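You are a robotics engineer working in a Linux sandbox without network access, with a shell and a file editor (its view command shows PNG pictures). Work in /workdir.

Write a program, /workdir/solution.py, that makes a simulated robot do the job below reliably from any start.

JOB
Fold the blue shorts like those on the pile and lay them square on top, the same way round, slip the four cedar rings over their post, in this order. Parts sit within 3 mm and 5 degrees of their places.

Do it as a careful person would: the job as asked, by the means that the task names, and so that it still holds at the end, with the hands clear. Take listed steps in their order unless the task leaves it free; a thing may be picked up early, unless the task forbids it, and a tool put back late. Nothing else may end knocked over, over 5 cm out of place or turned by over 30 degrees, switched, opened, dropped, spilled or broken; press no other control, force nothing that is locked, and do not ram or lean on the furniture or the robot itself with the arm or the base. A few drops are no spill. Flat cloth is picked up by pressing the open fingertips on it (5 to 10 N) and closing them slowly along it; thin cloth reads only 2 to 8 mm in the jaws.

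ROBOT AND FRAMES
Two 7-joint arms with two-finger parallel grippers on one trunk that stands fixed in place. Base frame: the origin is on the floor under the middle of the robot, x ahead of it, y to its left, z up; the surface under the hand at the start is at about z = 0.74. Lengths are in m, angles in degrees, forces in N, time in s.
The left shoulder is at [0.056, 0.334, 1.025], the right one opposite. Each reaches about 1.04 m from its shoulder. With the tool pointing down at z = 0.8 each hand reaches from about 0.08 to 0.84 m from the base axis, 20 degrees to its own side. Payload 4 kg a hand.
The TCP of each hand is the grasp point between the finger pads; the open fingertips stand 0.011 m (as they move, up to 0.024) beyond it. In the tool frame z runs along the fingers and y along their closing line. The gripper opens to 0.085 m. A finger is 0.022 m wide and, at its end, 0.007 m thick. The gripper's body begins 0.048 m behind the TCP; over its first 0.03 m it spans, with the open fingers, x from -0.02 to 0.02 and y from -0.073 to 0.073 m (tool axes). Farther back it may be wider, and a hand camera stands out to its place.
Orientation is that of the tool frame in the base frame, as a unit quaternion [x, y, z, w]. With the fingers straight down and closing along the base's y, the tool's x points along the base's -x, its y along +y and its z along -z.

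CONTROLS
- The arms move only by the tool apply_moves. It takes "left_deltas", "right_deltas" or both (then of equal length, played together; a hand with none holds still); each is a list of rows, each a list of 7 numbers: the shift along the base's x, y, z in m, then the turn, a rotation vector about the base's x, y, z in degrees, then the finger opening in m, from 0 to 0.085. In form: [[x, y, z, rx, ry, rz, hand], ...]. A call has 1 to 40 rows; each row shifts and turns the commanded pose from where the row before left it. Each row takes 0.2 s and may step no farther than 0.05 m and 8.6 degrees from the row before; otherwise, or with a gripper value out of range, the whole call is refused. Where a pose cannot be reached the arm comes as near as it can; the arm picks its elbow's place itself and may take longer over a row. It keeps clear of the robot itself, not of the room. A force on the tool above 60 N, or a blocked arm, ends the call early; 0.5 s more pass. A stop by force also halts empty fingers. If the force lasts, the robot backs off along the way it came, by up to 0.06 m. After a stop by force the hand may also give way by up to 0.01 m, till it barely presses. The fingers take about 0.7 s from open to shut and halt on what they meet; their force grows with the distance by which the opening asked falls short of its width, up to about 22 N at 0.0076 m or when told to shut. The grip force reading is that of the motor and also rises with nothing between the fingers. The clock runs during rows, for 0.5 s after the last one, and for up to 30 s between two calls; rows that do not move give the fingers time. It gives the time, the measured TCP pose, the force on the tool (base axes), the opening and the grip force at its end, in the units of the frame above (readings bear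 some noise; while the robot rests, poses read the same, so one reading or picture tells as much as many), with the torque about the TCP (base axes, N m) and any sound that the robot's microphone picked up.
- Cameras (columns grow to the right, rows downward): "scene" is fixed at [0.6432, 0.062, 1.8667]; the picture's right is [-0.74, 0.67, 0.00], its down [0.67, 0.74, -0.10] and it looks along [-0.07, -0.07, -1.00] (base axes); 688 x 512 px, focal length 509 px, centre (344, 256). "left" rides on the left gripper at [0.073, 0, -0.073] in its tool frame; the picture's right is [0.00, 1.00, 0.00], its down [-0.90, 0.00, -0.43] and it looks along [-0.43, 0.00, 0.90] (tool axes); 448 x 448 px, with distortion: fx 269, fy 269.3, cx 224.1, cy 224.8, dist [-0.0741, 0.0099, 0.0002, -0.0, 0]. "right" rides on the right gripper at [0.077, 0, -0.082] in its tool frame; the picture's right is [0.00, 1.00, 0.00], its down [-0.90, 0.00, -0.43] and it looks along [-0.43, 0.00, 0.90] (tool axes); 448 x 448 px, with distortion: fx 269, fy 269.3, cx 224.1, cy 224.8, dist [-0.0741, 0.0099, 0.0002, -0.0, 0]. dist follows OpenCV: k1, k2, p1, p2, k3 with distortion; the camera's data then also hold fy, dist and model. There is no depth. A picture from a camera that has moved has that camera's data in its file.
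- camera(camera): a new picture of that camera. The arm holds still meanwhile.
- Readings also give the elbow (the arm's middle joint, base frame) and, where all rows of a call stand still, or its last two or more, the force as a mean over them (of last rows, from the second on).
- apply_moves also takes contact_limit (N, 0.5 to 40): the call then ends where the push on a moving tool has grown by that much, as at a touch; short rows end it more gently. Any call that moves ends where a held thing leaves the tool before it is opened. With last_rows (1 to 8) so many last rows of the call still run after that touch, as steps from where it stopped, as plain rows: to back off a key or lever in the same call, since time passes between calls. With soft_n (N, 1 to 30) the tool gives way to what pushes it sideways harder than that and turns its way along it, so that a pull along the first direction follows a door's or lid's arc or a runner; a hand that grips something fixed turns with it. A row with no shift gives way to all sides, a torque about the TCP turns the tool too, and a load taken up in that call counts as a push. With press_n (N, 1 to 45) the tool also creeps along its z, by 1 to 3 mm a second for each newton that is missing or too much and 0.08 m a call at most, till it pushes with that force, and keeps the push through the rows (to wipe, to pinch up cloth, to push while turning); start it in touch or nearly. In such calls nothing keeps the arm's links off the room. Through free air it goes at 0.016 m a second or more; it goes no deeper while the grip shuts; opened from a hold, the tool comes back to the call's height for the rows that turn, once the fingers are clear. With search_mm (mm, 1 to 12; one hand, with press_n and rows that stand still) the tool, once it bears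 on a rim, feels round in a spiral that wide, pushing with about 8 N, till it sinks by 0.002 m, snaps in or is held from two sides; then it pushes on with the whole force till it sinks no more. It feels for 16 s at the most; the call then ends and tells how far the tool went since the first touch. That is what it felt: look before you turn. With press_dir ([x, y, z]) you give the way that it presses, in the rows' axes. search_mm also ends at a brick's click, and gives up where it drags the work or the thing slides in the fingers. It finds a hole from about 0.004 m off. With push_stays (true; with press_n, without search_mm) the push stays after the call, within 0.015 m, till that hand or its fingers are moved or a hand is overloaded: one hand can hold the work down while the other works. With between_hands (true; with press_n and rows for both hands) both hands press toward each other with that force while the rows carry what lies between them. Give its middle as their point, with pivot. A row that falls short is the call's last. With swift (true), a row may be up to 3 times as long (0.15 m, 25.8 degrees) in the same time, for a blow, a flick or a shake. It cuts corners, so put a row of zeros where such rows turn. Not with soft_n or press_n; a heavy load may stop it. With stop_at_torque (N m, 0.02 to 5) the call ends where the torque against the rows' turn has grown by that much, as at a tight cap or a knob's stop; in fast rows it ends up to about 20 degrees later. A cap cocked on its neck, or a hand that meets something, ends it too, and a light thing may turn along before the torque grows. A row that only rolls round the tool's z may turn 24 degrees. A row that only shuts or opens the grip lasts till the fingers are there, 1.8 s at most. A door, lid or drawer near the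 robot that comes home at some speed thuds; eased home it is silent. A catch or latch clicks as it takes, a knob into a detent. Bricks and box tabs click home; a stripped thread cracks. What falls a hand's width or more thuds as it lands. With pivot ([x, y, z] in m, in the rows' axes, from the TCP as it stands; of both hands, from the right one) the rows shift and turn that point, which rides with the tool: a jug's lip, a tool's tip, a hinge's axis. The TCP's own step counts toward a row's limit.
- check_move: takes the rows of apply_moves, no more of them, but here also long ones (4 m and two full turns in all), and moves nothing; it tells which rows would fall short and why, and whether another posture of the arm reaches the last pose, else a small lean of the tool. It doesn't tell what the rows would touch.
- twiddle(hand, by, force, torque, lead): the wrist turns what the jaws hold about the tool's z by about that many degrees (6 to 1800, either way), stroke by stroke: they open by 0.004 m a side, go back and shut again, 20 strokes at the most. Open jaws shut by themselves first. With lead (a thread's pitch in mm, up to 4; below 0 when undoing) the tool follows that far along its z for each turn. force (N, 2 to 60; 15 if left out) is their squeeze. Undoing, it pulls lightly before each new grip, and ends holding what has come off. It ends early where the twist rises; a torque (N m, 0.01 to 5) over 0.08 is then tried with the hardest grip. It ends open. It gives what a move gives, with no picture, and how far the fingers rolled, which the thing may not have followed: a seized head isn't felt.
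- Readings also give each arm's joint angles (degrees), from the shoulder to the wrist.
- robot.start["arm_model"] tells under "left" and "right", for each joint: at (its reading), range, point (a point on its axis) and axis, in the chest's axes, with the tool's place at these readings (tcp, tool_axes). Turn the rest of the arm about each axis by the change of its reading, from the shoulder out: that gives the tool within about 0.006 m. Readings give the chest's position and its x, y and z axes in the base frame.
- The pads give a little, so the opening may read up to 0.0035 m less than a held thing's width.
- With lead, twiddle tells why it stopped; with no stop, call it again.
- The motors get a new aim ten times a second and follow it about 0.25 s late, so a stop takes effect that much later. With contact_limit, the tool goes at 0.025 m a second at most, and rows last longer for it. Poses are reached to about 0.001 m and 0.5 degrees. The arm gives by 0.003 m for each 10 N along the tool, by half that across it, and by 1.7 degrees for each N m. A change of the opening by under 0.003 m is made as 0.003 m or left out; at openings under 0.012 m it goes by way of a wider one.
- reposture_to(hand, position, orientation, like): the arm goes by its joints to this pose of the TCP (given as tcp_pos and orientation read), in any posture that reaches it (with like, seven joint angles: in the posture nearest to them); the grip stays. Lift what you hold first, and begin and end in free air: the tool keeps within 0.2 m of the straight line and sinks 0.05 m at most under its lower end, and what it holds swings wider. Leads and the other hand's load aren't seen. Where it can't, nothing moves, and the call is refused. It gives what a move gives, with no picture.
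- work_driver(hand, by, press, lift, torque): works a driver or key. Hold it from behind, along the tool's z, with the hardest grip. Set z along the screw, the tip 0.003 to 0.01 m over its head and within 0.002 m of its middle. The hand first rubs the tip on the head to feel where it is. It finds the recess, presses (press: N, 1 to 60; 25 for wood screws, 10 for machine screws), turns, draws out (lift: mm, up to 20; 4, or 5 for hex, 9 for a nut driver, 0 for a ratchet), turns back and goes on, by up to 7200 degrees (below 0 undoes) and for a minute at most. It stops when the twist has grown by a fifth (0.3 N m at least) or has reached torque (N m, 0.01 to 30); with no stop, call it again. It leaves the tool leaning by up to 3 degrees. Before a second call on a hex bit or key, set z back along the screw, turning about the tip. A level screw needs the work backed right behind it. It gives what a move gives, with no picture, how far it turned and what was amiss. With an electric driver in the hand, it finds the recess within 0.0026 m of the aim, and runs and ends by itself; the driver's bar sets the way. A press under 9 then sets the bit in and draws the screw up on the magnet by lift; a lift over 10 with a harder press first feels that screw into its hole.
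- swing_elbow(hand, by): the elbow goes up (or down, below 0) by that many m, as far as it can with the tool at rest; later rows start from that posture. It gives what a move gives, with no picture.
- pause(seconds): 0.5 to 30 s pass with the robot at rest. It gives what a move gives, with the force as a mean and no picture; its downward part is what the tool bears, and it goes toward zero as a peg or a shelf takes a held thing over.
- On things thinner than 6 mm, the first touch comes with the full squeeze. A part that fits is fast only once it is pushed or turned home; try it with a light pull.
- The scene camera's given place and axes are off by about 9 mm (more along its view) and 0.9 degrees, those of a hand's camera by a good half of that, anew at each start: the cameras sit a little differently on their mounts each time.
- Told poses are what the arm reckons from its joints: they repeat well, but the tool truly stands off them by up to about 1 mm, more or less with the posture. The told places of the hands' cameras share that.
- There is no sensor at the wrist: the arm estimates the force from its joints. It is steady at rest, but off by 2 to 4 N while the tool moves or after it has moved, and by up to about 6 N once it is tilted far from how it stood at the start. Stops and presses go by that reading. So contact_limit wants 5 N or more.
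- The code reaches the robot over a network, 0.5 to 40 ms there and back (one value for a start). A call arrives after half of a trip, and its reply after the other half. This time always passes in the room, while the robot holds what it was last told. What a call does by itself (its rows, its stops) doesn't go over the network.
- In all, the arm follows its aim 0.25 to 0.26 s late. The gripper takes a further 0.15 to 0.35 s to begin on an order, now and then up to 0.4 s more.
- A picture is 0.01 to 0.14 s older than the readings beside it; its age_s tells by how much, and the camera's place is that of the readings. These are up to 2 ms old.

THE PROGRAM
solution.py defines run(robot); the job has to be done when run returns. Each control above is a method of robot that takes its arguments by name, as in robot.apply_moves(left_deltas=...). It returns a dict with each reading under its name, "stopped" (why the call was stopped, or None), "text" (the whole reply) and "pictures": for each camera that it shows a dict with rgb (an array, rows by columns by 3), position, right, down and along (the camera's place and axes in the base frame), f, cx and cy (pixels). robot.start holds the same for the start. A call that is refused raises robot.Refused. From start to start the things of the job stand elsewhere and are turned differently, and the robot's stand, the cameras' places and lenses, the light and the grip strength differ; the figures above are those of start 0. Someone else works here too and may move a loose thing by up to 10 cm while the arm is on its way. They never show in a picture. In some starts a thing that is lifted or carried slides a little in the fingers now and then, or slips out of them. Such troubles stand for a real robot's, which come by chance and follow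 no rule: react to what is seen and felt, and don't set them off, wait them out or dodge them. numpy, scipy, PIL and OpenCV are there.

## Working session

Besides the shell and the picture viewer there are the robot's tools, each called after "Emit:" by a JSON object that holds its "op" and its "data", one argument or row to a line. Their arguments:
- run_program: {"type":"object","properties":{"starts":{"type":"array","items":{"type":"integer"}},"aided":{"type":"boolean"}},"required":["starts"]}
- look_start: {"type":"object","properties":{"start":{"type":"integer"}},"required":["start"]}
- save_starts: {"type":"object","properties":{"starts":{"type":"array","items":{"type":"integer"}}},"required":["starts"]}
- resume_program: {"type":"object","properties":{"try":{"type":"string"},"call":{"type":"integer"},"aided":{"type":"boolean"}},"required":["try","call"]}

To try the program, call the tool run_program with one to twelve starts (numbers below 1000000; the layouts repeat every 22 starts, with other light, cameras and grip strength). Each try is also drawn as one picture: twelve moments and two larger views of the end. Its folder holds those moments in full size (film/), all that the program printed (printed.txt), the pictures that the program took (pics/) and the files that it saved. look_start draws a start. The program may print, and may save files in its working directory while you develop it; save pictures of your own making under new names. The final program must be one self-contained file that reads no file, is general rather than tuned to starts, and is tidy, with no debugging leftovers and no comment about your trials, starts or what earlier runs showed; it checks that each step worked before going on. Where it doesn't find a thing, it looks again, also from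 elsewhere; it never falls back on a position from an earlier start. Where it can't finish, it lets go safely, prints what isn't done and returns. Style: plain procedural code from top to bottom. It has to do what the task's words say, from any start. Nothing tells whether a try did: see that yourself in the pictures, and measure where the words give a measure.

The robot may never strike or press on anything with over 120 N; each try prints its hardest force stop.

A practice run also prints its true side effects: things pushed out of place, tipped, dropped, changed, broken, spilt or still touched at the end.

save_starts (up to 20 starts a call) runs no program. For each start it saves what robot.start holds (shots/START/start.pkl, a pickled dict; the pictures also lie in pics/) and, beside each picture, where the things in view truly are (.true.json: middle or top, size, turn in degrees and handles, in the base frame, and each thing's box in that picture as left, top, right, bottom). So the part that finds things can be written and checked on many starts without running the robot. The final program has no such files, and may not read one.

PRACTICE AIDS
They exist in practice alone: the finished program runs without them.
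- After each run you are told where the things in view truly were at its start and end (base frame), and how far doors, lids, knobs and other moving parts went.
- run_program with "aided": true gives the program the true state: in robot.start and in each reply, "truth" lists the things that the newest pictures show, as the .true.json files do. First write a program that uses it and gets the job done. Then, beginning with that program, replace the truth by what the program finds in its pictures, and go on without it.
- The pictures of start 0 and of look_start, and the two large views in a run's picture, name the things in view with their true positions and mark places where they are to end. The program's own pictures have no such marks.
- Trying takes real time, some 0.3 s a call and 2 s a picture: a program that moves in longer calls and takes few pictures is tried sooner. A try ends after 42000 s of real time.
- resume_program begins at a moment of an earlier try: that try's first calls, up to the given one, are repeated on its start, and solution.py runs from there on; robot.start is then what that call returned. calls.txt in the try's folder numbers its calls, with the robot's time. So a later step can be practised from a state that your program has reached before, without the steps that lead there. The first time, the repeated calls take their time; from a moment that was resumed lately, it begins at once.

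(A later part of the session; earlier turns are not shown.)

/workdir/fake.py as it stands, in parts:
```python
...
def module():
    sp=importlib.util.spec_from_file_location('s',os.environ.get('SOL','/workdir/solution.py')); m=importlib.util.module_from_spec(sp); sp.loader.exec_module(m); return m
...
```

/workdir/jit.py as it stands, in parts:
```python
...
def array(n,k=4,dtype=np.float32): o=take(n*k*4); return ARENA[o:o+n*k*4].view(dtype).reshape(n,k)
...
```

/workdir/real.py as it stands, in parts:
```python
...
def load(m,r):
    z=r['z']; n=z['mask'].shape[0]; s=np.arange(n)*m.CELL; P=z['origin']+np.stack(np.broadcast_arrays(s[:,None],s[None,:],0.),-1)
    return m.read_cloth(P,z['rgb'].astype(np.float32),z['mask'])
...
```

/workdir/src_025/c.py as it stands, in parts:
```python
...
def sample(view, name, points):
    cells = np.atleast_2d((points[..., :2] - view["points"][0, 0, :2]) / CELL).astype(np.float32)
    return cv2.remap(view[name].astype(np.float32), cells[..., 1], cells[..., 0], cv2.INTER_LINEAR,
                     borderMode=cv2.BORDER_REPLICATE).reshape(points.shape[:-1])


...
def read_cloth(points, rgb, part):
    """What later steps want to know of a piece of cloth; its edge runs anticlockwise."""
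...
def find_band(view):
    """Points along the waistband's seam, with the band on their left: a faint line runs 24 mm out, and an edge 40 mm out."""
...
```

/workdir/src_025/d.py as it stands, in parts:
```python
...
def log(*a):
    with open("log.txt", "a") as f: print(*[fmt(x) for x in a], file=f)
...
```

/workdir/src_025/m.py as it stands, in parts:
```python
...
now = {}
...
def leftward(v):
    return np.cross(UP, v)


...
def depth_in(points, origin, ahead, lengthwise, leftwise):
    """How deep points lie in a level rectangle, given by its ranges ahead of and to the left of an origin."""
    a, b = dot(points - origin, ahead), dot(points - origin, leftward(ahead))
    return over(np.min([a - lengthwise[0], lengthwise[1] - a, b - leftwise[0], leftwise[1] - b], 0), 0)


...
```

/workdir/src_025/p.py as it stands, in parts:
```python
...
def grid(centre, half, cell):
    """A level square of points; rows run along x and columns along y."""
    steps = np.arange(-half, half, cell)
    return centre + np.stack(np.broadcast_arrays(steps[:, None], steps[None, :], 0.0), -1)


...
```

View /workdir/v/a.png

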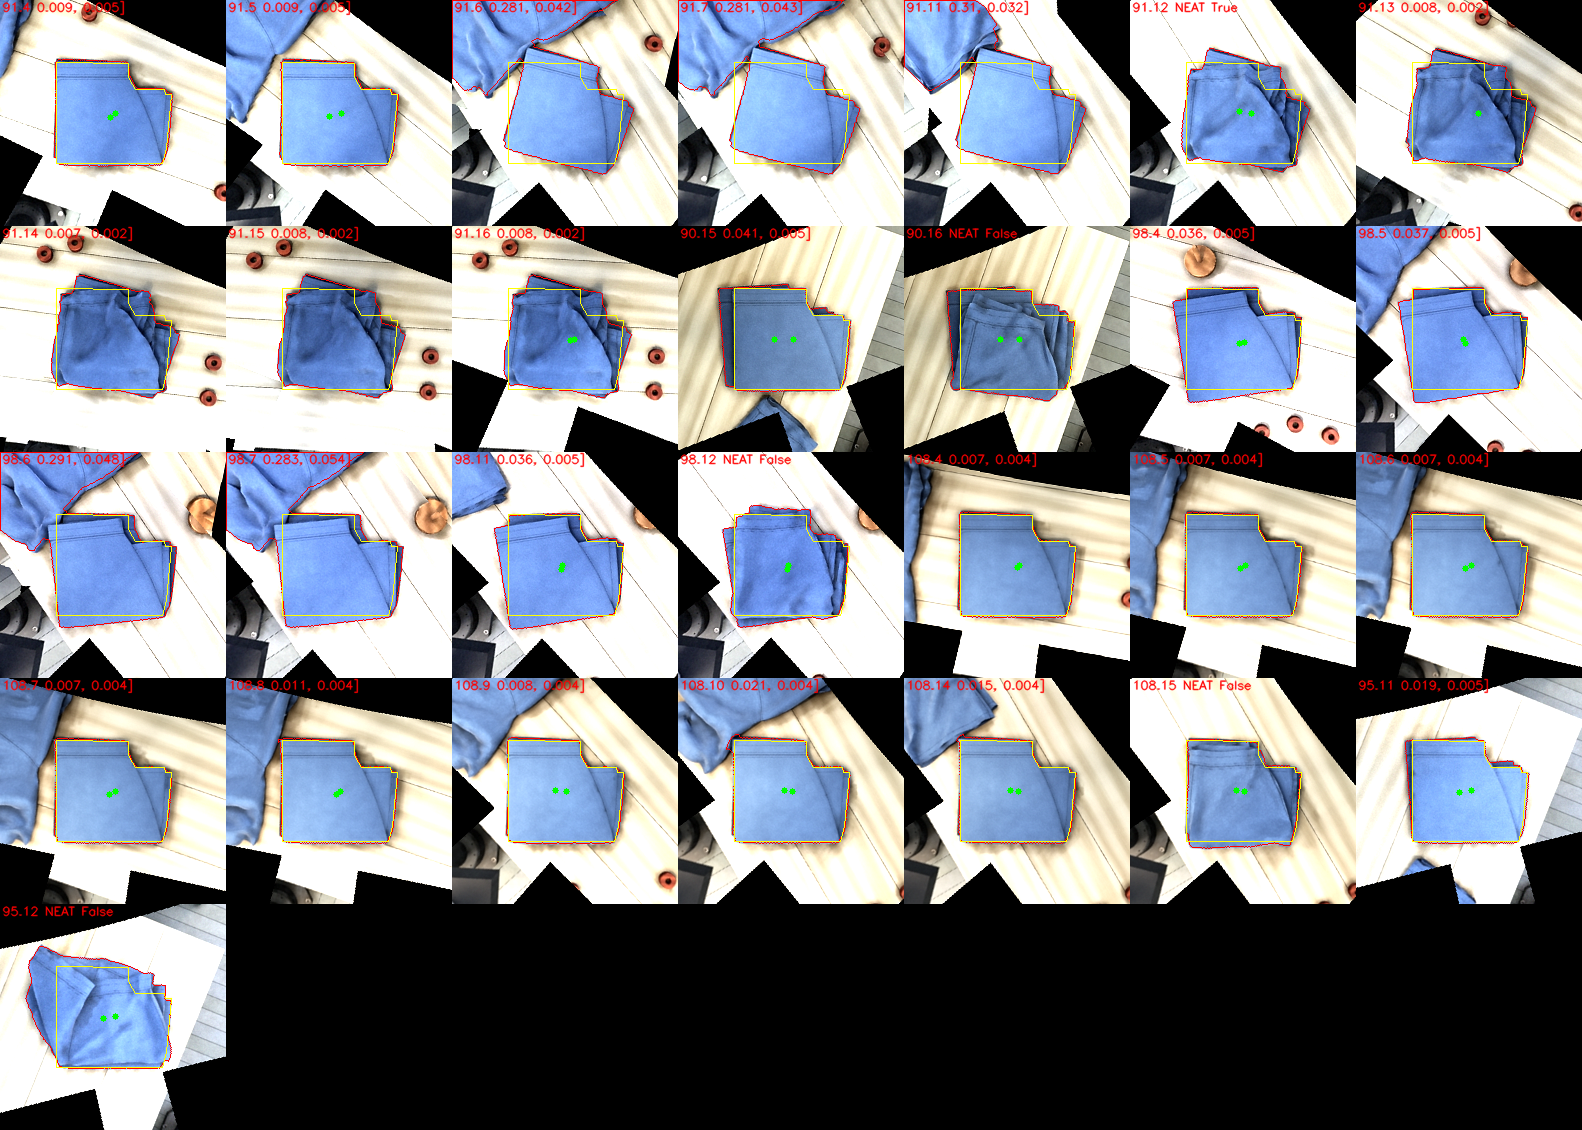

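```bash
cd /workdir; export OMP_NUM_THREADS=1; cat > dg.py <<'E'
import re,glob,pickle,numpy as np,sys
for d in sorted(glob.glob('runs/02[1345]_start*')):
    try: L=open(d+'/log.txt').read().split('\n')
    except: continue
    out=[]; op=None; F=''
    for l in L:
        if l.startswith('> stack') or l.startswith('> spread'): break
        if l.startswith('> drag'): op='D'; n=0
        if l.startswith('> push'): op='P'
        if op=='D' and l.startswith('   ') and ' F[' in l:
            n+=1
            if n==3: f=eval(re.search(r'F(\[.*?\])',l)[1]); F=f"lean{re.search(r'lean(\d+)',l)[1]} F{np.hypot(*f[:2]):.0f}/{f[2]:.0f}"
        if l.startswith('VIEW'): pic=int(l.split()[3])
        if l.startswith('< fit_shape'): fit=l.split()[-2].strip(',')
        if l.startswith('PILE ') and op:
            T=[t for t in pickle.load(open(f'{d}/s{pic:03d}.pkl','rb'))['truth'] or [] if t['name']=='folded shorts']
            out.append(f"{op} {F if op=='D' else ''} r{float(fit)*1000:.0f}"+(f" t{T[0]['turn']-T[1]['turn']:.0f}" if len(T)==2 and 'turn' in T[0] else '')); op=None
    if out: print(d[5:],' | '.join(out))
E
python dg.py; python - <<'E'
import pickle
print([t for t in pickle.load(open('/workdir/runs/025_start90/s030.pkl','rb'))['truth'] if 'folded' in t['name']])
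E
```

```text
[]Traceback (most recent call last):
  File "/workdir/dg.py", line 17, in <module>
    out.append(f"{op} {F if op=='D' else ''} r{float(fit)*1000:.0f}"+(f" t{T[0]['turn']-T[1]['turn']:.0f}" if len(T)==2 and 'turn' in T[0] else '')); op=None
                                               ~~~~~^^^^^
ValueError: could not convert string to float: '0.0]'
```

```bash
cd /workdir; export OMP_NUM_THREADS=1; sed -i "s/fit=l.split()\[-2\].strip(',')/fit=l.split()[-2].strip(',]')/; s/02\[1345\]/02[345]/" dg.py; python dg.py; python - <<'E'
import pickle,glob
for f in sorted(glob.glob('/workdir/runs/025_start90/s*.pkl'))[20:30]:
    T=[t for t in pickle.load(open(f,'rb'))['truth'] if 'folded' in t['name']]
    if T: print(f[-8:],T); break
E
```

```text
023_start0 D lean2 F13/30 r0
023_start1 D lean2 F14/28 r0 | P  r-0 | P  r-0 | P  r-0
023_start11 D lean1 F12/29 r0
023_start12 D lean2 F11/27 r0
023_start15 D lean3 F14/24 r0
023_start17 D lean2 F15/26 r0
023_start20 D lean2 F12/27 r-0 | D lean2 F12/27 r-0
023_start3 D lean3 F11/26 r-0 | D lean2 F11/28 r-0 | D lean3 F10/27 r-0 | P  r0 | D lean2 F8/26 r0
023_start4 D lean3 F11/27 r0 | P  r0 | P  r0
023_start6 D lean2 F12/24 r0
023_start8 D lean2 F12/27 r0
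023_start9 D lean2 F9/26 r0
024_start10 D lean2 F13/24 r7 | D lean2 F12/26 r8
024_start2 D lean18 F5/3 r6 | D lean13 F12/28 r7
024_start22 D lean2 F12/29 r8
024_start25 D lean2 F10/27 r9 | D lean2 F8/26 r7 | D lean2 F9/27 r14 | P  r9 | D lean2 F10/26 r9
024_start29 D lean18 F1/26 r6 | D lean18 F3/25 r6 | P  r6 | P  r6 | P  r5
024_start56 D lean2 F12/28 r10
024_start57 D lean23 F4/4 r7 | D lean24 F10/25 r8 | D lean22 F10/25 r7 | D lean21 F9/26 r7 | P  r7 | P  r8
024_start80 D lean26 F1/4 r7 | D lean24 F2/5 r8 | D lean24 F3/3 r6
024_start83 D lean3 F11/27 r7
024_start86 D lean2 F9/25 r7 | D lean3 F10/26 r8 | D lean2 F10/25 r7 | D lean3 F11/26 r8 | P  r8 | D lean2 F12/27 r7
025_start100 D lean2 F14/27 r8
025_start101 D lean19 F1/6 r6 | D lean19 F3/6 r5 | D lean20 F1/2 r6 | P  r6
025_start102 D lean28 F4/6 r7
025_start105 D lean2 F12/26 r10
025_start108 D lean3 F11/26 r7 | D lean2 F9/27 r7 | D lean3 F9/27 r7 | D lean2 F11/27 r7 | D lean2 F14/24 r11 | P  r8 | D lean1 F14/26 r21
025_start89 D lean3 F11/27 r7 | D lean3 F12/26 r7
025_start90 D lean19 F11/26 r42 | D lean17 F12/27 r41
025_start91 D lean2 F12/26 r9 | D lean2 F11/25 r9 | D lean2 F10/26 r281
025_start95 D lean17 F10/25 r36 | D lean17 F10/26 r37 | P  r37 | P  r20
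025_start98 D lean3 F11/28 r36 | D lean3 F11/27 r37 | D lean2 F10/26 r291
```

```bash
cd /workdir; for s in 90 95 98 101; do echo "== $s"; grep -m2 "fit_shape" runs/025_start$s/log.txt | cut -c1-100; awk '/^> drag/{p=1} p{print} /^PILE /{if(p)exit}' runs/025_start$s/log.txt | grep -v "^VIEW" | cut -c1-170 | sed 's/real=[0-9]* //; s/, /,/g'; done; python - <<'E'
import pickle,glob
for st in (90,95,98):
  last=None
  for f in sorted(glob.glob(f'/workdir/runs/025_start{st}/s*.pkl'))[:45]:
    P=pickle.load(open(f,'rb')); T=[t for t in P['truth'] if 'folded' in t['name']]
    s=str([{k:v for k,v in t.items() if k not in('name','box')} for t in T])
    if len(T)==2 and s!=last: print(st,f[-8:],P['t'],s[:330]); last=s
E
```

```text
== 90
< fit_shape [[0.71, 0.53, 0.74], [0.921, 0.391, 0.0], 0.006, 0.003]
< fit_shape [[0.453, 0.784, 0.74], [0.907, -0.422, 0.0], 0.057, 0.022]
> drag [[0.802,0.423,0.74],[0.87,-0.493,-0.0]]
   move t=306.1 l:[0.887,0.448,0.803] lean24 F[-0.7,0.6,1.2] g0.0805 
   MOVE! t=307.9 l:[0.887,0.447,0.788] lean24 F[0.2,0.4,2.9] g0.0805 ["stopped in row 1 (left hand): the force on the tool changed by as much as was asked; 
   move t=311.4 l:[0.874,0.337,0.783] lean19 F[-1.0,10.6,25.6] g0.0845 
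   MOVE! t=312.7 l:[0.864,0.324,0.871] lean22 F[-1.7,1.5,3.4] g0.0851 
< drag True
   move t=313.4 l:[0.864,0.324,0.898] lean22 F[-0.1,2.0,0.5] g0.0851 
< fit_shape [[0.742,0.485,0.74],[1.0,0.016,0.0],0.042,0.005]
PILE [0.871,0.342,0.74] 0.895 guess [0.859,0.325,0.74] -7.006
== 95
< fit_shape [[0.676, 0.407, 0.74], [0.924, 0.382, 0.0], 0.006, 0.004]
< fit_shape [[0.395, 0.484, 0.74], [-0.229, 0.973, 0.0], 0.066, 0.02]
> drag [[0.773,0.377,0.74],[0.924,-0.383,-0.0]]
   move t=198.1 l:[0.854,0.322,0.802] lean14 F[1.8,2.3,-1.6] g0.08 
   MOVE! t=199.7 l:[0.855,0.322,0.787] lean14 F[0.0,0.8,0.6] g0.08 ["stopped in row 1 (left hand): the force on the tool changed by as much as was asked; the
   move t=202.8 l:[0.854,0.243,0.782] lean17 F[-0.5,10.2,24.8] g0.0853 
   MOVE! t=204.4 l:[0.845,0.233,0.873] lean20 F[-0.2,-0.1,-0.8] g0.0832 
< drag True
   move t=205.2 l:[0.844,0.233,0.899] lean20 F[1.3,0.2,0.1] g0.0832 
< fit_shape [[0.705,0.38,0.74],[0.988,0.156,0.0],0.036,0.005]
PILE [0.853,0.256,0.74] 8.968 guess [0.839,0.236,0.74] -7.528
== 98
< fit_shape [[0.31, -0.803, 0.74], [0.654, -0.756, 0.0], 0.007, 0.005]
< fit_shape [[0.642, -0.386, 0.74], [-0.016, -1.0, 0.0], 0.054, 0.022]
> drag [[0.273,-0.507,0.74],[0.982,0.188,0.0]]
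   move t=241.3 r:[0.283,-0.994,0.799] lean0 F[0.1,1.9,0.2] g0.08 
   MOVE! t=243.0 r:[0.283,-0.994,0.784] lean0 F[0.1,1.2,1.5] g0.0803 ["stopped in row 1 (right hand): the force on the tool changed by as much as was asked;
   move t=247.1 r:[0.351,-0.824,0.779] lean3 F[-3.9,-10.4,27.8] g0.0856 
   MOVE! t=248.0 r:[0.354,-0.807,0.82] lean0 F[1.0,1.2,-0.1] g0.0832 ['stopped in row 2 (right hand): the held thing left the tool; the commanded pose is no
< drag True
   move t=248.9 r:[0.354,-0.807,0.9] lean0 F[0.2,0.7,-1.3] g0.0832 
< fit_shape [[0.317,-0.648,0.74],[0.869,-0.495,-0.0],0.036,0.005]
PILE [0.356,-0.837,0.74] -29.654 guess [0.354,-0.81,0.74] -19.155
== 101
< fit_shape [[0.693, 0.489, 0.74], [0.837, 0.547, 0.0], 0.007, 0.003]
< fit_shape [[0.5, 0.354, 0.74], [-0.469, 0.883, 0.0], 0.065, 0.021]
> drag [[0.823,0.375,0.74],[0.826,-0.564,-0.0]]
   move t=203.1 l:[0.882,0.438,0.803] lean22 F[2.6,-0.8,-0.8] g0.08 
   MOVE! t=204.8 l:[0.883,0.438,0.788] lean22 F[2.3,0.0,0.6] g0.08 ["stopped in row 1 (left hand): the force on the tool changed by as much as was asked; the
   MOVE! t=208.2 l:[0.879,0.336,0.786] lean19 F[0.0,-1.2,5.6] g0.0794 ['stopped in row 12 (left hand): the arm was blocked; the commanded pose is now the mea
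   move t=209.9 l:[0.879,0.337,0.896] lean23 F[2.0,-2.1,-1.8] g0.0851 
< drag True
< fit_shape [[0.729,0.471,0.74],[0.984,0.18,0.0],0.006,0.002]
PILE [0.88,0.351,0.74] 10.346 guess [0.864,0.324,0.74] 3.152
90 s011.pkl 52.8 [{'centre': [0.889, 0.441, 0.764], 'size': [0.317, 0.278, 0.016], 'yaw': -66.0, 'tilt': 0, 'foot_top_z': [0.756, 0.772]}, {'centre': [0.883, 0.454, 0.748], 'size': [0.317, 0.278, 0.016], 'yaw': -69.0, 'tilt': 0, 'foot_top_z': [0.737, 0.758]}]
90 s045.pkl 315.5 [{'centre': [0.873, 0.335, 0.764], 'size': [0.317, 0.278, 0.016], 'yaw': -88.0, 'tilt': 0, 'foot_top_z': [0.756, 0.772]}, {'centre': [0.883, 0.394, 0.748], 'size': [0.317, 0.278, 0.016], 'yaw': -84.0, 'tilt': 0, 'foot_top_z': [0.737, 0.758]}]
95 s005.pkl 35.8 [{'centre': [0.854, 0.316, 0.764], 'size': [0.317, 0.278, 0.016], 'yaw': -67.0, 'tilt': 0, 'foot_top_z': [0.756, 0.772]}, {'centre': [0.849, 0.331, 0.748], 'size': [0.317, 0.278, 0.016], 'yaw': -70.0, 'tilt': 0, 'foot_top_z': [0.737, 0.758]}]
95 s023.pkl 207.1 [{'centre': [0.858, 0.251, 0.764], 'size': [0.317, 0.278, 0.016], 'yaw': -81.0, 'tilt': 0, 'foot_top_z': [0.756, 0.772]}, {'centre': [0.856, 0.3, 0.748], 'size': [0.317, 0.278, 0.016], 'yaw': -78.0, 'tilt': 0, 'foot_top_z': [0.737, 0.758]}]
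95 s024.pkl 220.1 [{'centre': [0.855, 0.213, 0.764], 'size': [0.317, 0.278, 0.016], 'yaw': -90.0, 'tilt': 0, 'foot_top_z': [0.756, 0.772]}, {'centre': [0.86, 0.27, 0.748], 'size': [0.317, 0.278, 0.016], 'yaw': -87.0, 'tilt': 0, 'foot_top_z': [0.737, 0.758]}]
95 s025.pkl 232.4 [{'centre': [0.828, 0.16, 0.764], 'size': [0.317, 0.278, 0.016], 'yaw': -111.0, 'tilt': 0, 'foot_top_z': [0.756, 0.772]}, {'centre': [0.839, 0.209, 0.748], 'size': [0.317, 0.278, 0.016], 'yaw': -108.0, 'tilt': 0, 'foot_top_z': [0.737, 0.758]}]
95 s026.pkl 244.1 [{'centre': [0.835, 0.197, 0.764], 'size': [0.317, 0.278, 0.016], 'yaw': -113.0, 'tilt': 0, 'foot_top_z': [0.756, 0.772]}, {'centre': [0.844, 0.227, 0.748], 'size': [0.317, 0.278, 0.016], 'yaw': -109.0, 'tilt': 0, 'foot_top_z': [0.737, 0.758]}]
98 s017.pkl 84.8 [{'centre': [0.28, -0.999, 0.764], 'size': [0.317, 0.278, 0.016], 'yaw': -139.0, 'tilt': 0, 'foot_top_z': [0.756, 0.772]}, {'centre': [0.277, -0.99, 0.748], 'size': [0.317, 0.278, 0.016], 'yaw': -141.0, 'tilt': 0, 'foot_top_z': [0.737, 0.758]}]
98 s025.pkl 250.6 [{'centre': [0.354, -0.825, 0.764], 'size': [0.317, 0.278, 0.016], 'yaw': -111.0, 'tilt': 0, 'foot_top_z': [0.756, 0.772]}, {'centre': [0.349, -0.838, 0.748], 'size': [0.317, 0.278, 0.016], 'yaw': -117.0, 'tilt': 0, 'foot_top_z': [0.737, 0.758]}]
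98 s026.pkl 264.5 [{'centre': [0.402, -0.681, 0.764], 'size': [0.317, 0.278, 0.016], 'yaw': -81.0, 'tilt': 0, 'foot_top_z': [0.756, 0.772]}, {'centre': [0.413, -0.677, 0.748], 'size': [0.317, 0.278, 0.016], 'yaw': -88.0, 'tilt': 0, 'foot_top_z': [0.737, 0.758]}]
98 s027.pkl 277.2 [{'centre': [0.415, -0.629, 0.764], 'size': [0.317, 0.278, 0.016], 'yaw': -73.0, 'tilt': 0, 'foot_top_z': [0.756, 0.772]}, {'centre': [0.427, -0.63, 0.748], 'size': [0.317, 0.278, 0.016], 'yaw': -80.0, 'tilt': 0, 'foot_top_z': [0.737, 0.758]}]
```

```bash
cd /workdir; f(){ cut -c1-235 | sed 's/real=[0-9]* //; s/, /,/g'; }; echo == 89 start; grep -n -m1 "TRAVEL" runs/025_start89/log.txt | f; awk '/^> make_room/{p=1} p{print}' runs/025_start89/log.txt | grep -v "OPENING" | sed -n 1,30p | f; echo == 89 end;  awk '/^> return_post/{p=1} p{print}' runs/025_start89/log.txt | sed -n 1,22p | f
```

```text
== 89 start
59:   TRAVEL! t=190.0 r:[1.006,-0.648,0.901] lean59 F[1.7,1.8,0.9] g0.0853 ['right hand out of reach,approached as far as the arm can: row 5 (row 5: joint 4 at its end (1 is at the shoulder); short by 0.01 m and 1.0 degre
> make_room real=289
BERTH [0.659,-0.483,0.74] 22.976 from [0.859,-0.523,0.74] -22.024
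> shift right {'kind': 'post','place': [0.564,0.245,0.747]} [0.638,-0.758,0.747]
< spot None
< spot [0.618,0.325,0.747]
< spot [0.618,0.324,0.747]
   move t=130.9 r:[0.614,0.319,0.888] lean30 F[0.6,0.2,-1.3] g0.0653 
   move t=134.2 r:[0.613,0.319,0.817] lean30 F[0.7,0.9,-0.3] g0.0653 
   move t=135.9 r:[0.613,0.319,0.817] lean30 F[0.7,1.0,-0.3] g0.0139 
   move t=143.2 r:[0.632,-0.753,0.83] lean30 F[0.1,0.0,-1.9] g0.0139 
   move t=144.3 r:[0.632,-0.754,0.818] lean30 F[-0.8,0.7,0.7] g0.0139 
   move t=145.6 r:[0.632,-0.753,0.816] lean30 F[1.0,1.0,0.6] g0.0656 
   move t=146.5 r:[0.632,-0.753,0.9] lean30 F[0.3,0.8,0.1] g0.0853 
< shift True
> shift right {'kind': 'ring','place': [0.665,0.211,0.748]} [0.758,-0.758,0.748]
< spot [0.664,0.212,0.748]
   move t=151.6 r:[0.66,0.21,0.835] lean22 F[0.1,1.5,-0.9] g0.0653 
   move t=152.5 r:[0.662,0.209,0.787] lean22 F[0.7,0.7,-1.7] g0.0653 
   move t=153.9 r:[0.66,0.209,0.765] lean22 F[1.0,0.5,-1.9] g0.0653 
   move t=155.2 r:[0.66,0.209,0.765] lean22 F[1.2,0.5,-1.0] g0.0415 
   move t=161.9 r:[0.754,-0.755,0.78] lean22 F[0.4,0.9,0.9] g0.0415 
   move t=163.1 r:[0.753,-0.755,0.765] lean22 F[-0.6,1.6,4.0] g0.0415 
   move t=164.6 r:[0.753,-0.755,0.765] lean22 F[-0.2,0.6,0.1] g0.0653 
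   move t=165.7 r:[0.751,-0.755,0.896] lean22 F[-0.1,0.3,-1.5] g0.0853 
< shift True
> shift right {'kind': 'ring','place': [0.66,0.094,0.748]} [0.838,-0.798,0.748]
< spot [0.661,0.098,0.748]
   move t=171.7 r:[0.656,0.094,0.835] lean38 F[1.6,0.9,-1.2] g0.0653 
   move t=172.6 r:[0.655,0.093,0.786] lean38 F[1.2,2.5,0.4] g0.0653 
   move t=173.9 r:[0.655,0.094,0.765] lean38 F[1.3,1.4,-1.0] g0.0653 
== 89 end
> return_post real=7565
> shift right {'kind': 'post','place': [0.638,-0.758,0.747]} [0.618,0.324,0.747]
< spot [0.638,-0.757,0.747]
   move t=1459.1 r:[0.632,-0.753,0.889] lean30 F[0.3,2.5,0.2] g0.0656 
   move t=1462.5 r:[0.631,-0.753,0.817] lean30 F[1.1,0.8,0.4] g0.0656 
   move t=1464.7 r:[0.632,-0.754,0.817] lean30 F[0.8,1.8,1.8] g0.0139 
   move t=1472.0 r:[0.614,0.319,0.831] lean30 F[2.2,1.0,0.2] g0.0139 
   move t=1473.1 r:[0.614,0.318,0.817] lean30 F[1.8,2.4,2.4] g0.0139 
   move t=1474.6 r:[0.614,0.318,0.814] lean30 F[0.1,2.2,0.1] g0.0653 
   move t=1476.3 r:[0.613,0.318,0.898] lean30 F[0.9,1.5,-0.3] g0.0853 
< shift True
< spot [0.62,0.326,0.747]
< return_post True
> thread_rings real=7635
> thread right {'kind': 'ring','place': [0.758,-0.757,0.748]} {'kind': 'post','place': [0.62,0.326,0.747]}
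< spot [0.758,-0.757,0.748]
   move t=1484.1 r:[0.753,-0.754,0.836] lean30 F[0.0,1.1,-0.4] g0.0653 
   move t=1485.0 r:[0.753,-0.754,0.786] lean30 F[-0.5,0.8,0.6] g0.0653 
   move t=1486.3 r:[0.752,-0.755,0.766] lean30 F[0.7,1.7,-0.2] g0.0653 
   move t=1487.6 r:[0.752,-0.755,0.766] lean30 F[0.7,1.7,-0.2] g0.0415 
   move t=1493.7 r:[0.528,0.218,0.9] lean30 F[2.0,1.3,-0.4] g0.0415 
< spot [0.619,0.325,0.747]
```

```bash
cd /workdir; cat src/r.py
```

```text
# ---------------------------------------------------------------- moving rings and post

def stretch(hand, a, b):
    """How hard it is for a hand to carry a thing between two places without tipping it; over 0.1 it may not manage."""
    a, b = span(a, shoulder(hand)), span(b, shoulder(hand))
    far = np.maximum(a, b)
    return 0.2 * over(far, 0.6) + 3 * (over(far, 0.92) + over(abs(a - b), 0.27) + over(0.35, np.minimum(a, b)))


def free_spot(thing, allowed):
    """The hand and the allowed spot that suit best for putting a thing aside."""
    spots = on_table(np.arange(0.07, 0.56, 0.02)[:, None], np.arange(-0.72, 0.73, 0.02)).reshape(-1, 3)
    free = allowed(spots) & (on_pile(spots, 0.07) == 0)
    for neighbour in now["things"]:
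        if neighbour is not thing:
            free &= span(spots, neighbour["place"]) > (0.085 if neighbour["kind"] == thing["kind"] else 0.12)
    cost = 10 * ~free + 0.1 * span(spots, thing["place"]) + off_table(spots, 0.12)
    cost += 0.7 * np.minimum(*(stretch(hand, spots, now["home"]) for hand in HANDS))
    costs = np.array([cost + stretch(hand, spots, thing["place"]) for hand in HANDS])
    hand, k = np.unravel_index(costs.argmin(), costs.shape)
    return HANDS[hand], at(spots[k], thing["place"][2])


def leaning_out(hand, p, lean):
    return turn(way(outward(hand, p) - 90), lean) * upright(outward(hand, p))


def peek(place, rotation):
    """Where the tool, so turned, shows its camera a place just beyond the fingers."""
    sight, camera = rotation.apply([[-0.1, 0, 1], [0.075, 0, -0.078]])
    return place - camera + sight * (TABLE + HOVER + camera[2] - place[2]) / sight[2]


def spot(picture, thing):
    """Where a picture shows a thing now, or None."""
    others = [t["place"] for t in every(thing["kind"]) if t is not thing]
    found = [p for p in wooden_things(picture, thing["place"], 0.25)[thing["kind"]] if all(span(p, o) > 0.025 for o in others)]
    return min(found, key=lambda p: span(p, thing["place"]), default=None)


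def pick_up(hand, thing, goal):
    """Grip a ring or the post's pin, leaning enough to reach the goal as well."""
    ring = thing["kind"] == "ring"
    rest(other(hand))
    for twist in (0, 0, 0, 45, -45, 80):
        place = thing["place"]
        lean = max(lean_of(level(hand, at(p, TABLE + z), way(outward(hand, p) + 90))) for p in (place, goal) for z in (0.02, 0.12))
        rotation = level(hand, at(place, TABLE + 0.02), way(outward(hand, place) + 90 + ring * twist), lean)
        looking = reaching(hand, peek(place, rotation), rotation)
        travel(hand, peek(place, looking), looking)
        found = spot(photo(hand), thing)
        close = found is not None and span(found, place) < 0.025
        found = spot(glance(hand, place, 0.45), thing) if found is None else found
        if found is None:
            return False
        thing["place"] = found
        if not close:
            continue
        width = 2 * RING_RADIUS if ring else 0.011
        grip = found - rotation.apply(UP) * (tip_length(width) - 0.010)
        grip[2] = TABLE + (0.002 if ring else 0.052) - tip_offset(rotation, width)[2]
        go(hand, at(grip, grip[2] + 0.07), rotation, 0.065)
        if (not ring or go(hand, grip + 0.02 * UP)) and go(hand, grip, contact_limit=10):
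            go(hand, opening=max(width - 0.012, 0))
            if abs(gap(hand) - width) < 0.006:
                return True
            go(hand, opening=0.065)
        rise(hand)
    return False


def swing_to(hand, goal, rotation, height):
    """Carry a thing round the shoulder at a height of the TCP, turning only about the vertical."""
    start, first = position(hand), orientation(hand)
    swing = wrap(outward(hand, goal) - outward(hand, start))
    roll = wrap(yaw_of(rotation) - yaw_of(first))
    points = []
    for part in np.linspace(0, 1, 2 + int(abs(swing) / 15)):
        radius = (1 - part) * span(start, shoulder(hand)) + part * span(goal, shoulder(hand))
        p = at(shoulder(hand) + radius * way(outward(hand, start) + part * swing), height)
        points.append((p, turn(UP, part * roll) * first))
    return move({hand: points + [(goal, rotation)]}) and gap(hand) > now["opening"][hand] + 0.005


def put_down(hand, thing, hold, goal):
    """Set a thing on the table; hold leads from the thing to the TCP. It is carried low unless something tall lies on the way."""
    roll = turn(UP, wrap(outward(hand, goal) - yaw_of(orientation(hand))))
    end = goal + roll.apply(hold)
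    line = np.linspace(position(hand), end, 30)
    clear = 0.11 if thing["kind"] == "ring" else 0.055
    tall = np.vstack([now["shorts"], placed(evenly(PILE, 0.02), *now["pile"])] + [t["place"] for t in every("post") if t is not thing])
    lift = 0.11 if span(line[:, None], tall).min() < clear else 0.03
    done = swing_to(hand, end + 0.012 * UP, roll * orientation(hand), max(end[2] + lift, position(hand)[2]))
    if done:
        go(hand, end - 0.001 * UP, contact_limit=7)
        thing["place"] = goal
    go(hand, opening=0.065)
    rise(hand)
    return done


def shift(hand, thing, goal):
    """Move a thing across the table. If it is missed or lost, find everything again."""
    if pick_up(hand, thing, goal):
        if thing["kind"] == "post" and not now["parked"]:
            now.update(home=thing["place"], parked=True)
        if put_down(hand, thing, position(hand) - thing["place"], goal):
            return True
    find_things([])
    return False


def in_the_way(points):
    """Whether points lie where the pile will be drawn along, or the shorts will be spread, folded and carried."""
    deep = sum(on_pile(points, 0.09, part_way(now["pile"], now["berth"], part)) for part in (0, 0.5, 1))
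    deep += over(0.3, span(points, now["shorts"].mean(0)))
    for plans, length, breadth in ((now["spreading"], 0.56, 0.38), (now["halving"], 0.37, 0.33), (now["openings"], 0.52, 0.36)):
        for cost, place, forward in plans.values():
            if cost < min(plan[0] for plan in plans.values()) + 0.6:
                deep += depth_in(points, place, forward, (-length, 0.14), (-breadth, breadth))
    return deep > 0


def make_room():
    """Plan the work as if the table were clear, and put the post and the rings out of its way."""
    things = now["things"]
    now.update(home=every("post")[0]["place"], parked=False, things=[])
    now["berth"] = choose_berth()
    plan_unfolding()
    now["things"] = things
    for attempt in range(12):
        crowd = [thing for thing in now["things"] if in_the_way(thing["place"])]
        if crowd:
            hand, goal = free_spot(crowd[0], lambda spots: ~in_the_way(spots))
            shift(hand, crowd[0], goal)


def return_post():
    """Put the post back where it stood."""
    for attempt in range(5):
        if not every("post"):
            return False
        post = every("post")[0]
        hand = min(HANDS, key=lambda hand: stretch(hand, post["place"], now["home"]))
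        if not now["parked"] or span(post["place"], now["home"]) < 0.015:
            return True
        if shift(hand, post, now["home"]):
            found = spot(glance(hand, now["home"], 0.3), post)
            if found is None:
                find_things([])
            else:
                post["place"] = found
    return False


def thread(hand, ring, post):
    """Slip one ring over the post."""
    if not pick_up(hand, ring, post["place"]):
        return False
    hold = position(hand) - ring["place"]
    for nudge in 0.002 * np.array([0, 1, 1, 1, 1])[:, None] * way(outward(hand, post["place"]) + np.array([0, 180, 0, 90, 270])):
        roll = turn(UP, wrap(outward(hand, post["place"]) - yaw_of(orientation(hand))))
        rotation, hold = roll * orientation(hand), roll.apply(hold)
        if not swing_to(hand, peek(post["place"], rotation), rotation, TABLE + HOVER):
            rise(hand)
            return False
        picture = photo(hand)
        found, expected = spot(picture, post), post["place"]
        if found is None:
            break
        post["place"] = found
        if span(found, expected) > 0.02:
            continue
        centre = round_edge(picture, position(hand) - hold, RING_RADIUS, fingers=False)
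        hold = hold if centre is None else position(hand) - centre
        seat = TABLE + max((now["threaded"] + 1.7) * RING_THICKNESS, 0.04)
        if go(hand, at(found, TABLE + POST_HEIGHT + 0.016) + hold + nudge, rotation):
            go(hand, at(found, seat) + hold + nudge, contact_limit=7)
        if gap(hand) < 0.035:
            rise(hand)
            return False
        if (position(hand) - hold)[2] < TABLE + POST_HEIGHT - 0.006:
            go(hand, opening=0.065)
            rise(hand)
            now["things"] = [thing for thing in now["things"] if thing is not ring]
            travel(hand, peek(found, rotation), rotation)
            picture = photo(hand)
            after = spot(picture, post)
            done = after is not None and span(after, found) < 0.015 and spot(picture, {"kind": "ring", "place": found}) is None
            now["threaded"] += done
            return done
    put_down(hand, ring, hold, ring["place"])
    return False


def thread_rings():
    """Slip all rings over the post; one that no hand can take there directly is first brought nearer."""
    for attempt in range(16):
        if not every("ring"):
            now["things"] = list_things(scan())
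            now["threaded"] = min(now["threaded"], 4 - len(every("ring")))
        if not every("ring") or not every("post"):
            break
        post = every("post")[0]
        now["home"] = post["place"]
        ring = min(every("ring"), key=lambda ring: span(ring["place"], post["place"]))
        hand = min(HANDS, key=lambda hand: stretch(hand, ring["place"], post["place"]))
        if stretch(hand, ring["place"], post["place"]) > 0.1:
            hand, goal = free_spot(ring, lambda spots: np.minimum(*(stretch(h, spots, post["place"]) for h in HANDS)) < 0.07)
            shift(hand, ring, goal)
        elif not thread(hand, ring, post):
            now["threaded"] = 4 - len(every("ring")) if find_things([]) else now["threaded"]
    return now["threaded"] == 4
```

```bash
cd /workdir; f(){ cut -c1-260 | sed 's/real=[0-9]* //; s/, /,/g'; }; for s in 89 98 105; do echo == $s; grep -E "^> (shift|thread |return|make)|^< (shift|thread|return|list_th)" runs/025_start$s/log.txt | f | sed "s/'kind': //g; s/'place': //g" | cut -c1-170 | uniq -c | head -$([ $s = 105 ] && echo 16 || echo 30); done; echo; sed -n 55,64p runs/025_start89/log.txt | f
```

```text
== 89
      1 < list_things [{'post',[0.566,0.249,0.747]},{'ring',[0.669,0.214,0.748]},{'ring',[0.663,0.094,0.748]},{'ring',[0.578,-0.316,0.748]},{'ring',[0.525,-0.67,0.7
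      1 < list_things [{'post',[0.564,0.245,0.747]},{'ring',[0.665,0.211,0.748]},{'ring',[0.66,0.094,0.748]},{'ring',[0.581,-0.314,0.748]},{'ring',[0.529,-0.667,0.7
      1 > make_room real=289
      1 > shift right {'post',[0.564,0.245,0.747]} [0.638,-0.758,0.747]
      1 < shift True
      1 > shift right {'ring',[0.665,0.211,0.748]} [0.758,-0.758,0.748]
      1 < shift True
      1 > shift right {'ring',[0.66,0.094,0.748]} [0.838,-0.798,0.748]
      1 < shift True
      1 > shift right {'ring',[0.581,-0.314,0.748]} [0.938,-0.818,0.748]
      1 < list_things []
      1 < list_things [{'post',[0.638,-0.758,0.747]},{'ring',[0.582,-0.312,0.748]},{'ring',[0.529,-0.667,0.748]},{'ring',[0.759,-0.758,0.748]},{'ring',[0.837,-0.797,
      1 < shift False
      1 > shift right {'ring',[0.582,-0.312,0.748]} [0.938,-0.818,0.748]
      1 < list_things []
      1 < list_things [{'post',[0.638,-0.759,0.747]},{'ring',[0.582,-0.313,0.748]},{'ring',[0.53,-0.666,0.748]},{'ring',[0.758,-0.758,0.748]},{'ring',[0.837,-0.797,
      1 < shift False
      1 > shift right {'ring',[0.582,-0.313,0.748]} [0.938,-0.818,0.748]
      1 < shift True
      1 > shift right {'ring',[0.53,-0.666,0.748]} [1.018,-0.738,0.748]
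      1 < list_things []
      1 < list_things [{'post',[0.638,-0.759,0.747]},{'ring',[0.758,-0.758,0.748]},{'ring',[0.837,-0.797,0.748]},{'ring',[0.942,-0.818,0.748]}]
      1 < list_things [{'post',[0.638,-0.759,0.747]},{'ring',[0.938,-0.815,0.748]},{'ring',[0.758,-0.758,0.748]},{'ring',[0.836,-0.797,0.748]},{'ring',[0.999,-0.724,
      1 < shift False
      1 > shift right {'ring',[0.999,-0.724,0.748]} [1.018,-0.738,0.748]
      1 < list_things []
      1 < list_things [{'post',[0.638,-0.758,0.747]},{'ring',[0.759,-0.758,0.748]},{'ring',[0.836,-0.796,0.748]},{'ring',[0.942,-0.818,0.748]}]
      1 < list_things [{'post',[0.638,-0.757,0.747]},{'ring',[0.757,-0.757,0.748]},{'ring',[0.835,-0.795,0.748]},{'ring',[0.938,-0.814,0.748]},{'ring',[0.999,-0.723,
      1 < shift False
      1 > shift right {'ring',[0.999,-0.723,0.748]} [1.018,-0.738,0.748]
== 98
      1 < list_things [{'post',[0.762,-0.331,0.747]},{'ring',[0.342,-0.512,0.748]},{'ring',[0.726,-0.193,0.748]},{'ring',[0.091,-0.846,0.748]},{'ring',[0.614,-0.186,
      1 < list_things [{'post',[0.764,-0.333,0.747]},{'ring',[0.723,-0.197,0.748]},{'ring',[0.091,-0.847,0.748]},{'ring',[0.341,-0.512,0.748]},{'ring',[0.613,-0.185,
      1 > make_room real=276
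      1 > shift right {'post',[0.764,-0.333,0.747]} [0.597,-0.843,0.747]
      1 < shift True
      1 > shift right {'ring',[0.723,-0.197,0.748]} [0.017,-0.914,0.748]
      1 < shift True
      1 > shift right {'ring',[0.341,-0.512,0.748]} [0.116,-0.758,0.748]
      1 < shift True
      1 > shift right {'ring',[0.613,-0.185,0.748]} [-0.054,-0.984,0.748]
      1 < shift True
      1 > return_post real=7524
      1 > shift right {'post',[0.597,-0.843,0.747]} [0.763,-0.333,0.747]
      1 < list_things []
      1 < list_things [{'ring',[0.016,-0.915,0.748]},{'ring',[0.091,-0.847,0.748]},{'ring',[0.117,-0.757,0.748]},{'ring',[-0.056,-0.987,0.748]}]
      1 < list_things [{'post',[0.595,-0.843,0.747]},{'ring',[0.016,-0.915,0.748]},{'ring',[0.091,-0.847,0.748]},{'ring',[-0.056,-0.987,0.748]},{'ring',[0.117,-0.757
      1 < shift False
      1 > shift right {'post',[0.595,-0.843,0.747]} [0.763,-0.333,0.747]
      1 < shift True
      1 < return_post True
      1 > thread right {'ring',[0.117,-0.757,0.748]} {'post',[0.763,-0.329,0.747]}
      1 < thread False
      1 < list_things []
      1 < list_things [{'post',[0.765,-0.332,0.747]},{'ring',[0.117,-0.761,0.748]},{'ring',[0.016,-0.914,0.748]},{'ring',[0.092,-0.847,0.748]},{'ring',[-0.056,-0.986
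      1 > thread right {'ring',[0.117,-0.761,0.748]} {'post',[0.765,-0.332,0.747]}
      1 < thread False
      1 < list_things []
      1 < list_things [{'post',[0.766,-0.33,0.747]},{'ring',[0.016,-0.914,0.748]},{'ring',[0.091,-0.846,0.748]},{'ring',[0.118,-0.763,0.748]},{'ring',[-0.056,-0.986,
      1 > thread right {'ring',[0.118,-0.763,0.748]} {'post',[0.766,-0.33,0.747]}
      1 < thread False
== 105
      1 < list_things [{'post',[0.605,0.389,0.747]},{'ring',[0.555,-0.563,0.748]},{'ring',[0.742,0.151,0.748]},{'ring',[0.584,0.075,0.748]},{'ring',[0.422,-0.181,0.
      1 < list_things [{'post',[0.605,0.384,0.747]},{'ring',[0.563,-0.552,0.748]},{'ring',[0.583,0.073,0.748]},{'ring',[0.743,0.149,0.748]},{'ring',[0.428,-0.169,0.
      1 > make_room real=298
      1 > shift right {'post',[0.605,0.384,0.747]} [0.81,-0.742,0.747]
      1 < shift True
      1 > shift right {'ring',[0.563,-0.552,0.748]} [0.55,-0.762,0.748]
      1 < shift True
      1 > shift right {'ring',[0.583,0.073,0.748]} [0.65,-0.782,0.748]
      1 < shift True
      1 > shift right {'ring',[0.743,0.149,0.748]} [0.51,-0.682,0.748]
      1 < shift True
      1 > shift right {'ring',[0.428,-0.169,0.748]} [0.93,-0.722,0.748]
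      1 < shift True
      1 > return_post real=8001
      1 > shift right {'post',[0.81,-0.742,0.747]} [0.604,0.384,0.747]
      1 < shift True

   move t=186.8 r:[0.832,-0.794,0.9] lean38 F[0.7,0.1,-0.3] g0.0853 
< shift True
> shift right {'kind': 'ring','place': [0.581,-0.314,0.748]} [0.938,-0.818,0.748]
   MOVE! t=190.0 r:[1.006,-0.648,0.901] lean59 F[1.7,1.8,0.9] g0.0853 ['right hand out of reach,approached as far as the arm can: row 5 (row 5: joint 4 at its end (1 is at the shoulder); short by 0.01 m and 1.0 degrees)']
   TRAVEL! t=190.0 r:[1.006,-0.648,0.901] lean59 F[1.7,1.8,0.9] g0.0853 ['right hand out of reach,approached as far as the arm can: row 5 (row 5: joint 4 at its end (1 is at the shoulder); short by 0.01 m and 1.0 degrees)']
   wanted [1.45,-0.278,0.9]
< spot None
< spot [0.583,-0.313,0.748]
   MOVE! t=198.4 r:[1.1,-0.291,0.962] lean82 F[3.5,0.8,0.7] g0.0853 ['right hand out of reach,approached as far as the arm can: row 13 (row 13: joint 4 at its end (1 is at the shoulder); short by 0.015 m and 2.0 degrees)']
   TRAVEL! t=198.4 r:[1.1,-0.291,0.962] lean82 F[3.5,0.8,0.7] g0.0853 ['right hand out of reach,approached as far as the arm can: row 13 (row 13: joint 4 at its end (1 is at the shoulder); short by 0.015 m and 2.0 degrees)']
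```

```bash
cd /workdir; export OMP_NUM_THREADS=1; cat real.py; cat > nt.py <<'E'
import sys,re,real,pickle,cv2,numpy as np
from fake import module
from multiprocessing import Pool
def job(name):
    run,st=name.split('_'); m=module(); d=f'runs/{run}_start{st}'; L=open(d+'/log.txt').read().split('\n'); out=[]; m.now.update(pickle.load(open(d+'/world.pkl','rb')))
    def view(k):
        z=np.load(f'{d}/v{k:02d}.npz'); P=m.grid(z['origin']+[.6,.6,0],.6,m.CELL); return m.read_cloth(P,z['rgb'].astype(np.float32),z['mask']>0)
    for i,l in enumerate(L):
        if l.startswith('TRUTH'):
            T=eval(l[6:]); o,a=[np.array(eval(x)) for x in re.findall(r'\[.*?\]',L[i+1])]; V=[x for x in L[:i] if x.startswith('VIEW')][-1].split(); k=int(V[1]); v=view(k); bare=view(k-1); band=m.find_band(v)
            eye=pickle.load(open(f'{d}/s{int(V[3]):03d}.pkl','rb'))['pic']['position']; loc=lambda p:(p-o)@np.c_[a,-m.leftward(a)]
            E=loc(v['edge']); B=loc(bare['edge']); C=loc(np.array(T['corners']+T['own_corners']+[T['neck']])); box=lambda E:np.round(1000*np.r_[-E[:,0].min(),E[:,0].max()-.26,-E[:,1].min(),E[:,1].max()-.294]).astype(int)
            beyond=np.minimum(np.c_[-E,E-(.26,.294)].max(1),m.sample(bare,'distance',v['edge'])); sl=np.hypot(*np.gradient(cv2.GaussianBlur(v['shade'],(0,0),1.5)))
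            cr=sl[m.depth_in(v['points'],o,a,(.03,.2),(-.19,-.05))>0].mean()
            out.append(f"{name:8} {L[i-1][5]} seen n/f/l/r {box(E)} bare {box(B)} true {box(C)} beyond {beyond.max()*1000:.0f} crease {cr:.3f} band {band is not None and round(1000*(loc(band)[:,0].mean()+.04-.26))} top {T['top_z']-.772:.3f} eye {np.round(loc(np.array(eye)),2)} {eye[2]-.78:.2f}")
    return out
if __name__=='__main__':
    with Pool(2) as p: print(*sum(p.map(job,sys.argv[1:],1),[]),sep='\n')
E
python nt.py 025_{91,93,100,101,105,90,95,98,108,109} 024_{5,86,22,83,43,56}
```

```text
import glob,re,numpy as np,cv2,pickle
def views(pattern='runs/018_*',top=.76):
    out=[]
    for d in sorted(glob.glob('/workdir/'+pattern)):
        for l in open(d+'/log.txt') if glob.glob(d+'/log.txt') else []:
            g=re.match(r'VIEW (\d+) pic (\d+) ([\d.]+) (\{.*\})',l)
            if g and glob.glob(f'{d}/v{int(g[1]):02d}.npz'):
                z=np.load(f'{d}/v{int(g[1]):02d}.npz')
                if z['origin'][2]<top: out.append(dict(name=d.split('start')[-1]+'.'+g[1],d=d,k=int(g[1]),pic=int(g[2]),truth=eval(g[4]),z=z))
    return out
def load(m,r):
    z=r['z']; n=z['mask'].shape[0]; s=np.arange(n)*m.CELL; P=z['origin']+np.stack(np.broadcast_arrays(s[:,None],s[None,:],0.),-1)
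    return m.read_cloth(P,z['rgb'].astype(np.float32),z['mask'])
def crop(im,mask,n=160):
    c=np.argwhere(mask>0); c=(c.min(0)+c.max(0))/2; return np.ascontiguousarray(cv2.getRectSubPix(im,(2*n,2*n),(c[1],c[0]))[::-1,::-1])
025_91   T seen n/f/l/r [22 36 13 23] bare [ 27 373 367  28] true [ -1 -15  -4 -10] beyond 11 crease 0.014 band 0 top 0.067 eye [0.13 0.15] 0.46
025_93   T seen n/f/l/r [ 6 19 13 -2] bare [6 6 5 3] true [  6  17  11 -15] beyond 14 crease 0.015 band -14 top 0.044 eye [ 0.01 -0.  ] 0.46
025_100  T seen n/f/l/r [16 10  2 -1] bare [6 8 6 4] true [ 18   5 -14 -28] beyond 11 crease 0.017 band -2 top 0.041 eye [0.13 0.15] 0.46
025_101  T seen n/f/l/r [ 1 14  5  0] bare [3 5 5 4] true [-15  20  -6 -27] beyond 13 crease 0.012 band -25 top 0.044 eye [0.05 0.18] 0.46
025_105  F seen n/f/l/r [ 3 78 78  5] bare [7 9 7 4] true [-7 50 70 -4] beyond 72 crease 0.016 band 6 top 0.063 eye [0.13 0.15] 0.46
025_105  T seen n/f/l/r [ 7 10 13  1] bare [ 7 10  8  5] true [ -5   9  11 -16] beyond 10 crease 0.008 band 0 top 0.039 eye [0.13 0.15] 0.46
025_90   F seen n/f/l/r [30  3 35 -1] bare [ 6 10 41  4] true [ 30 -24   9 -11] beyond 26 crease 0.019 band -59 top 0.049 eye [0.05 0.17] 0.46
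025_95   F seen n/f/l/r [ 4 53 79  1] bare [ 6  8 19  6] true [-15  51  56  -7] beyond 65 crease 0.022 band 13 top 0.048 eye [0.05 0.16] 0.46
025_98   F seen n/f/l/r [31 24 30 -2] bare [35  3 36  1] true [  3  24   7 -17] beyond 23 crease 0.009 band 4 top 0.040 eye [0.13 0.15] 0.46
025_108  F seen n/f/l/r [17  4  2 -2] bare [ 4 16 11  3] true [ 11  -3 -11 -11] beyond 14 crease 0.010 band -25 top 0.046 eye [0.13 0.15] 0.46
025_109  F seen n/f/l/r [21 11  2  1] bare [6 7 6 3] true [ 15   6 -20   3] beyond 16 crease 0.017 band -31 top 0.040 eye [0.13 0.14] 0.46
024_5    T seen n/f/l/r [19 17  3  2] bare [6 8 7 3] true [  7  11 -25 -13] beyond 17 crease 0.013 band 4 top 0.052 eye [0.1  0.14] 0.46
024_5    T seen n/f/l/r [19 12  2  3] bare [19 17  3  2] true [  5   7 -25 -14] beyond 5 crease 0.015 band 2 top 0.053 eye [0.1  0.14] 0.46
024_5    T seen n/f/l/r [21 11  3  2] bare [19 12  2  3] true [ 14   4 -39 -11] beyond 14 crease 0.014 band 0 top 0.043 eye [0.1  0.14] 0.46
024_86   T seen n/f/l/r [ 8 10  5 21] bare [  6 373 365   4] true [-1  8 -9 21] beyond 18 crease 0.013 band -6 top 0.047 eye [0.13 0.15] 0.46
024_86   T seen n/f/l/r [10 11  4 21] bare [ 8 10  5 21] true [ 0  8 -9 21] beyond 3 crease 0.012 band -5 top 0.041 eye [0.13 0.15] 0.46
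024_86   T seen n/f/l/r [10 10  2 21] bare [10 11  4 21] true [ 0  9 -8 21] beyond 2 crease 0.009 band -7 top 0.032 eye [0.13 0.15] 0.46
024_22   F seen n/f/l/r [ 8 49 93 -1] bare [ 6 10  7  5] true [ -9  50  98 -17] beyond 92 crease 0.021 band -7 top 0.058 eye [0.13 0.15] 0.46
```

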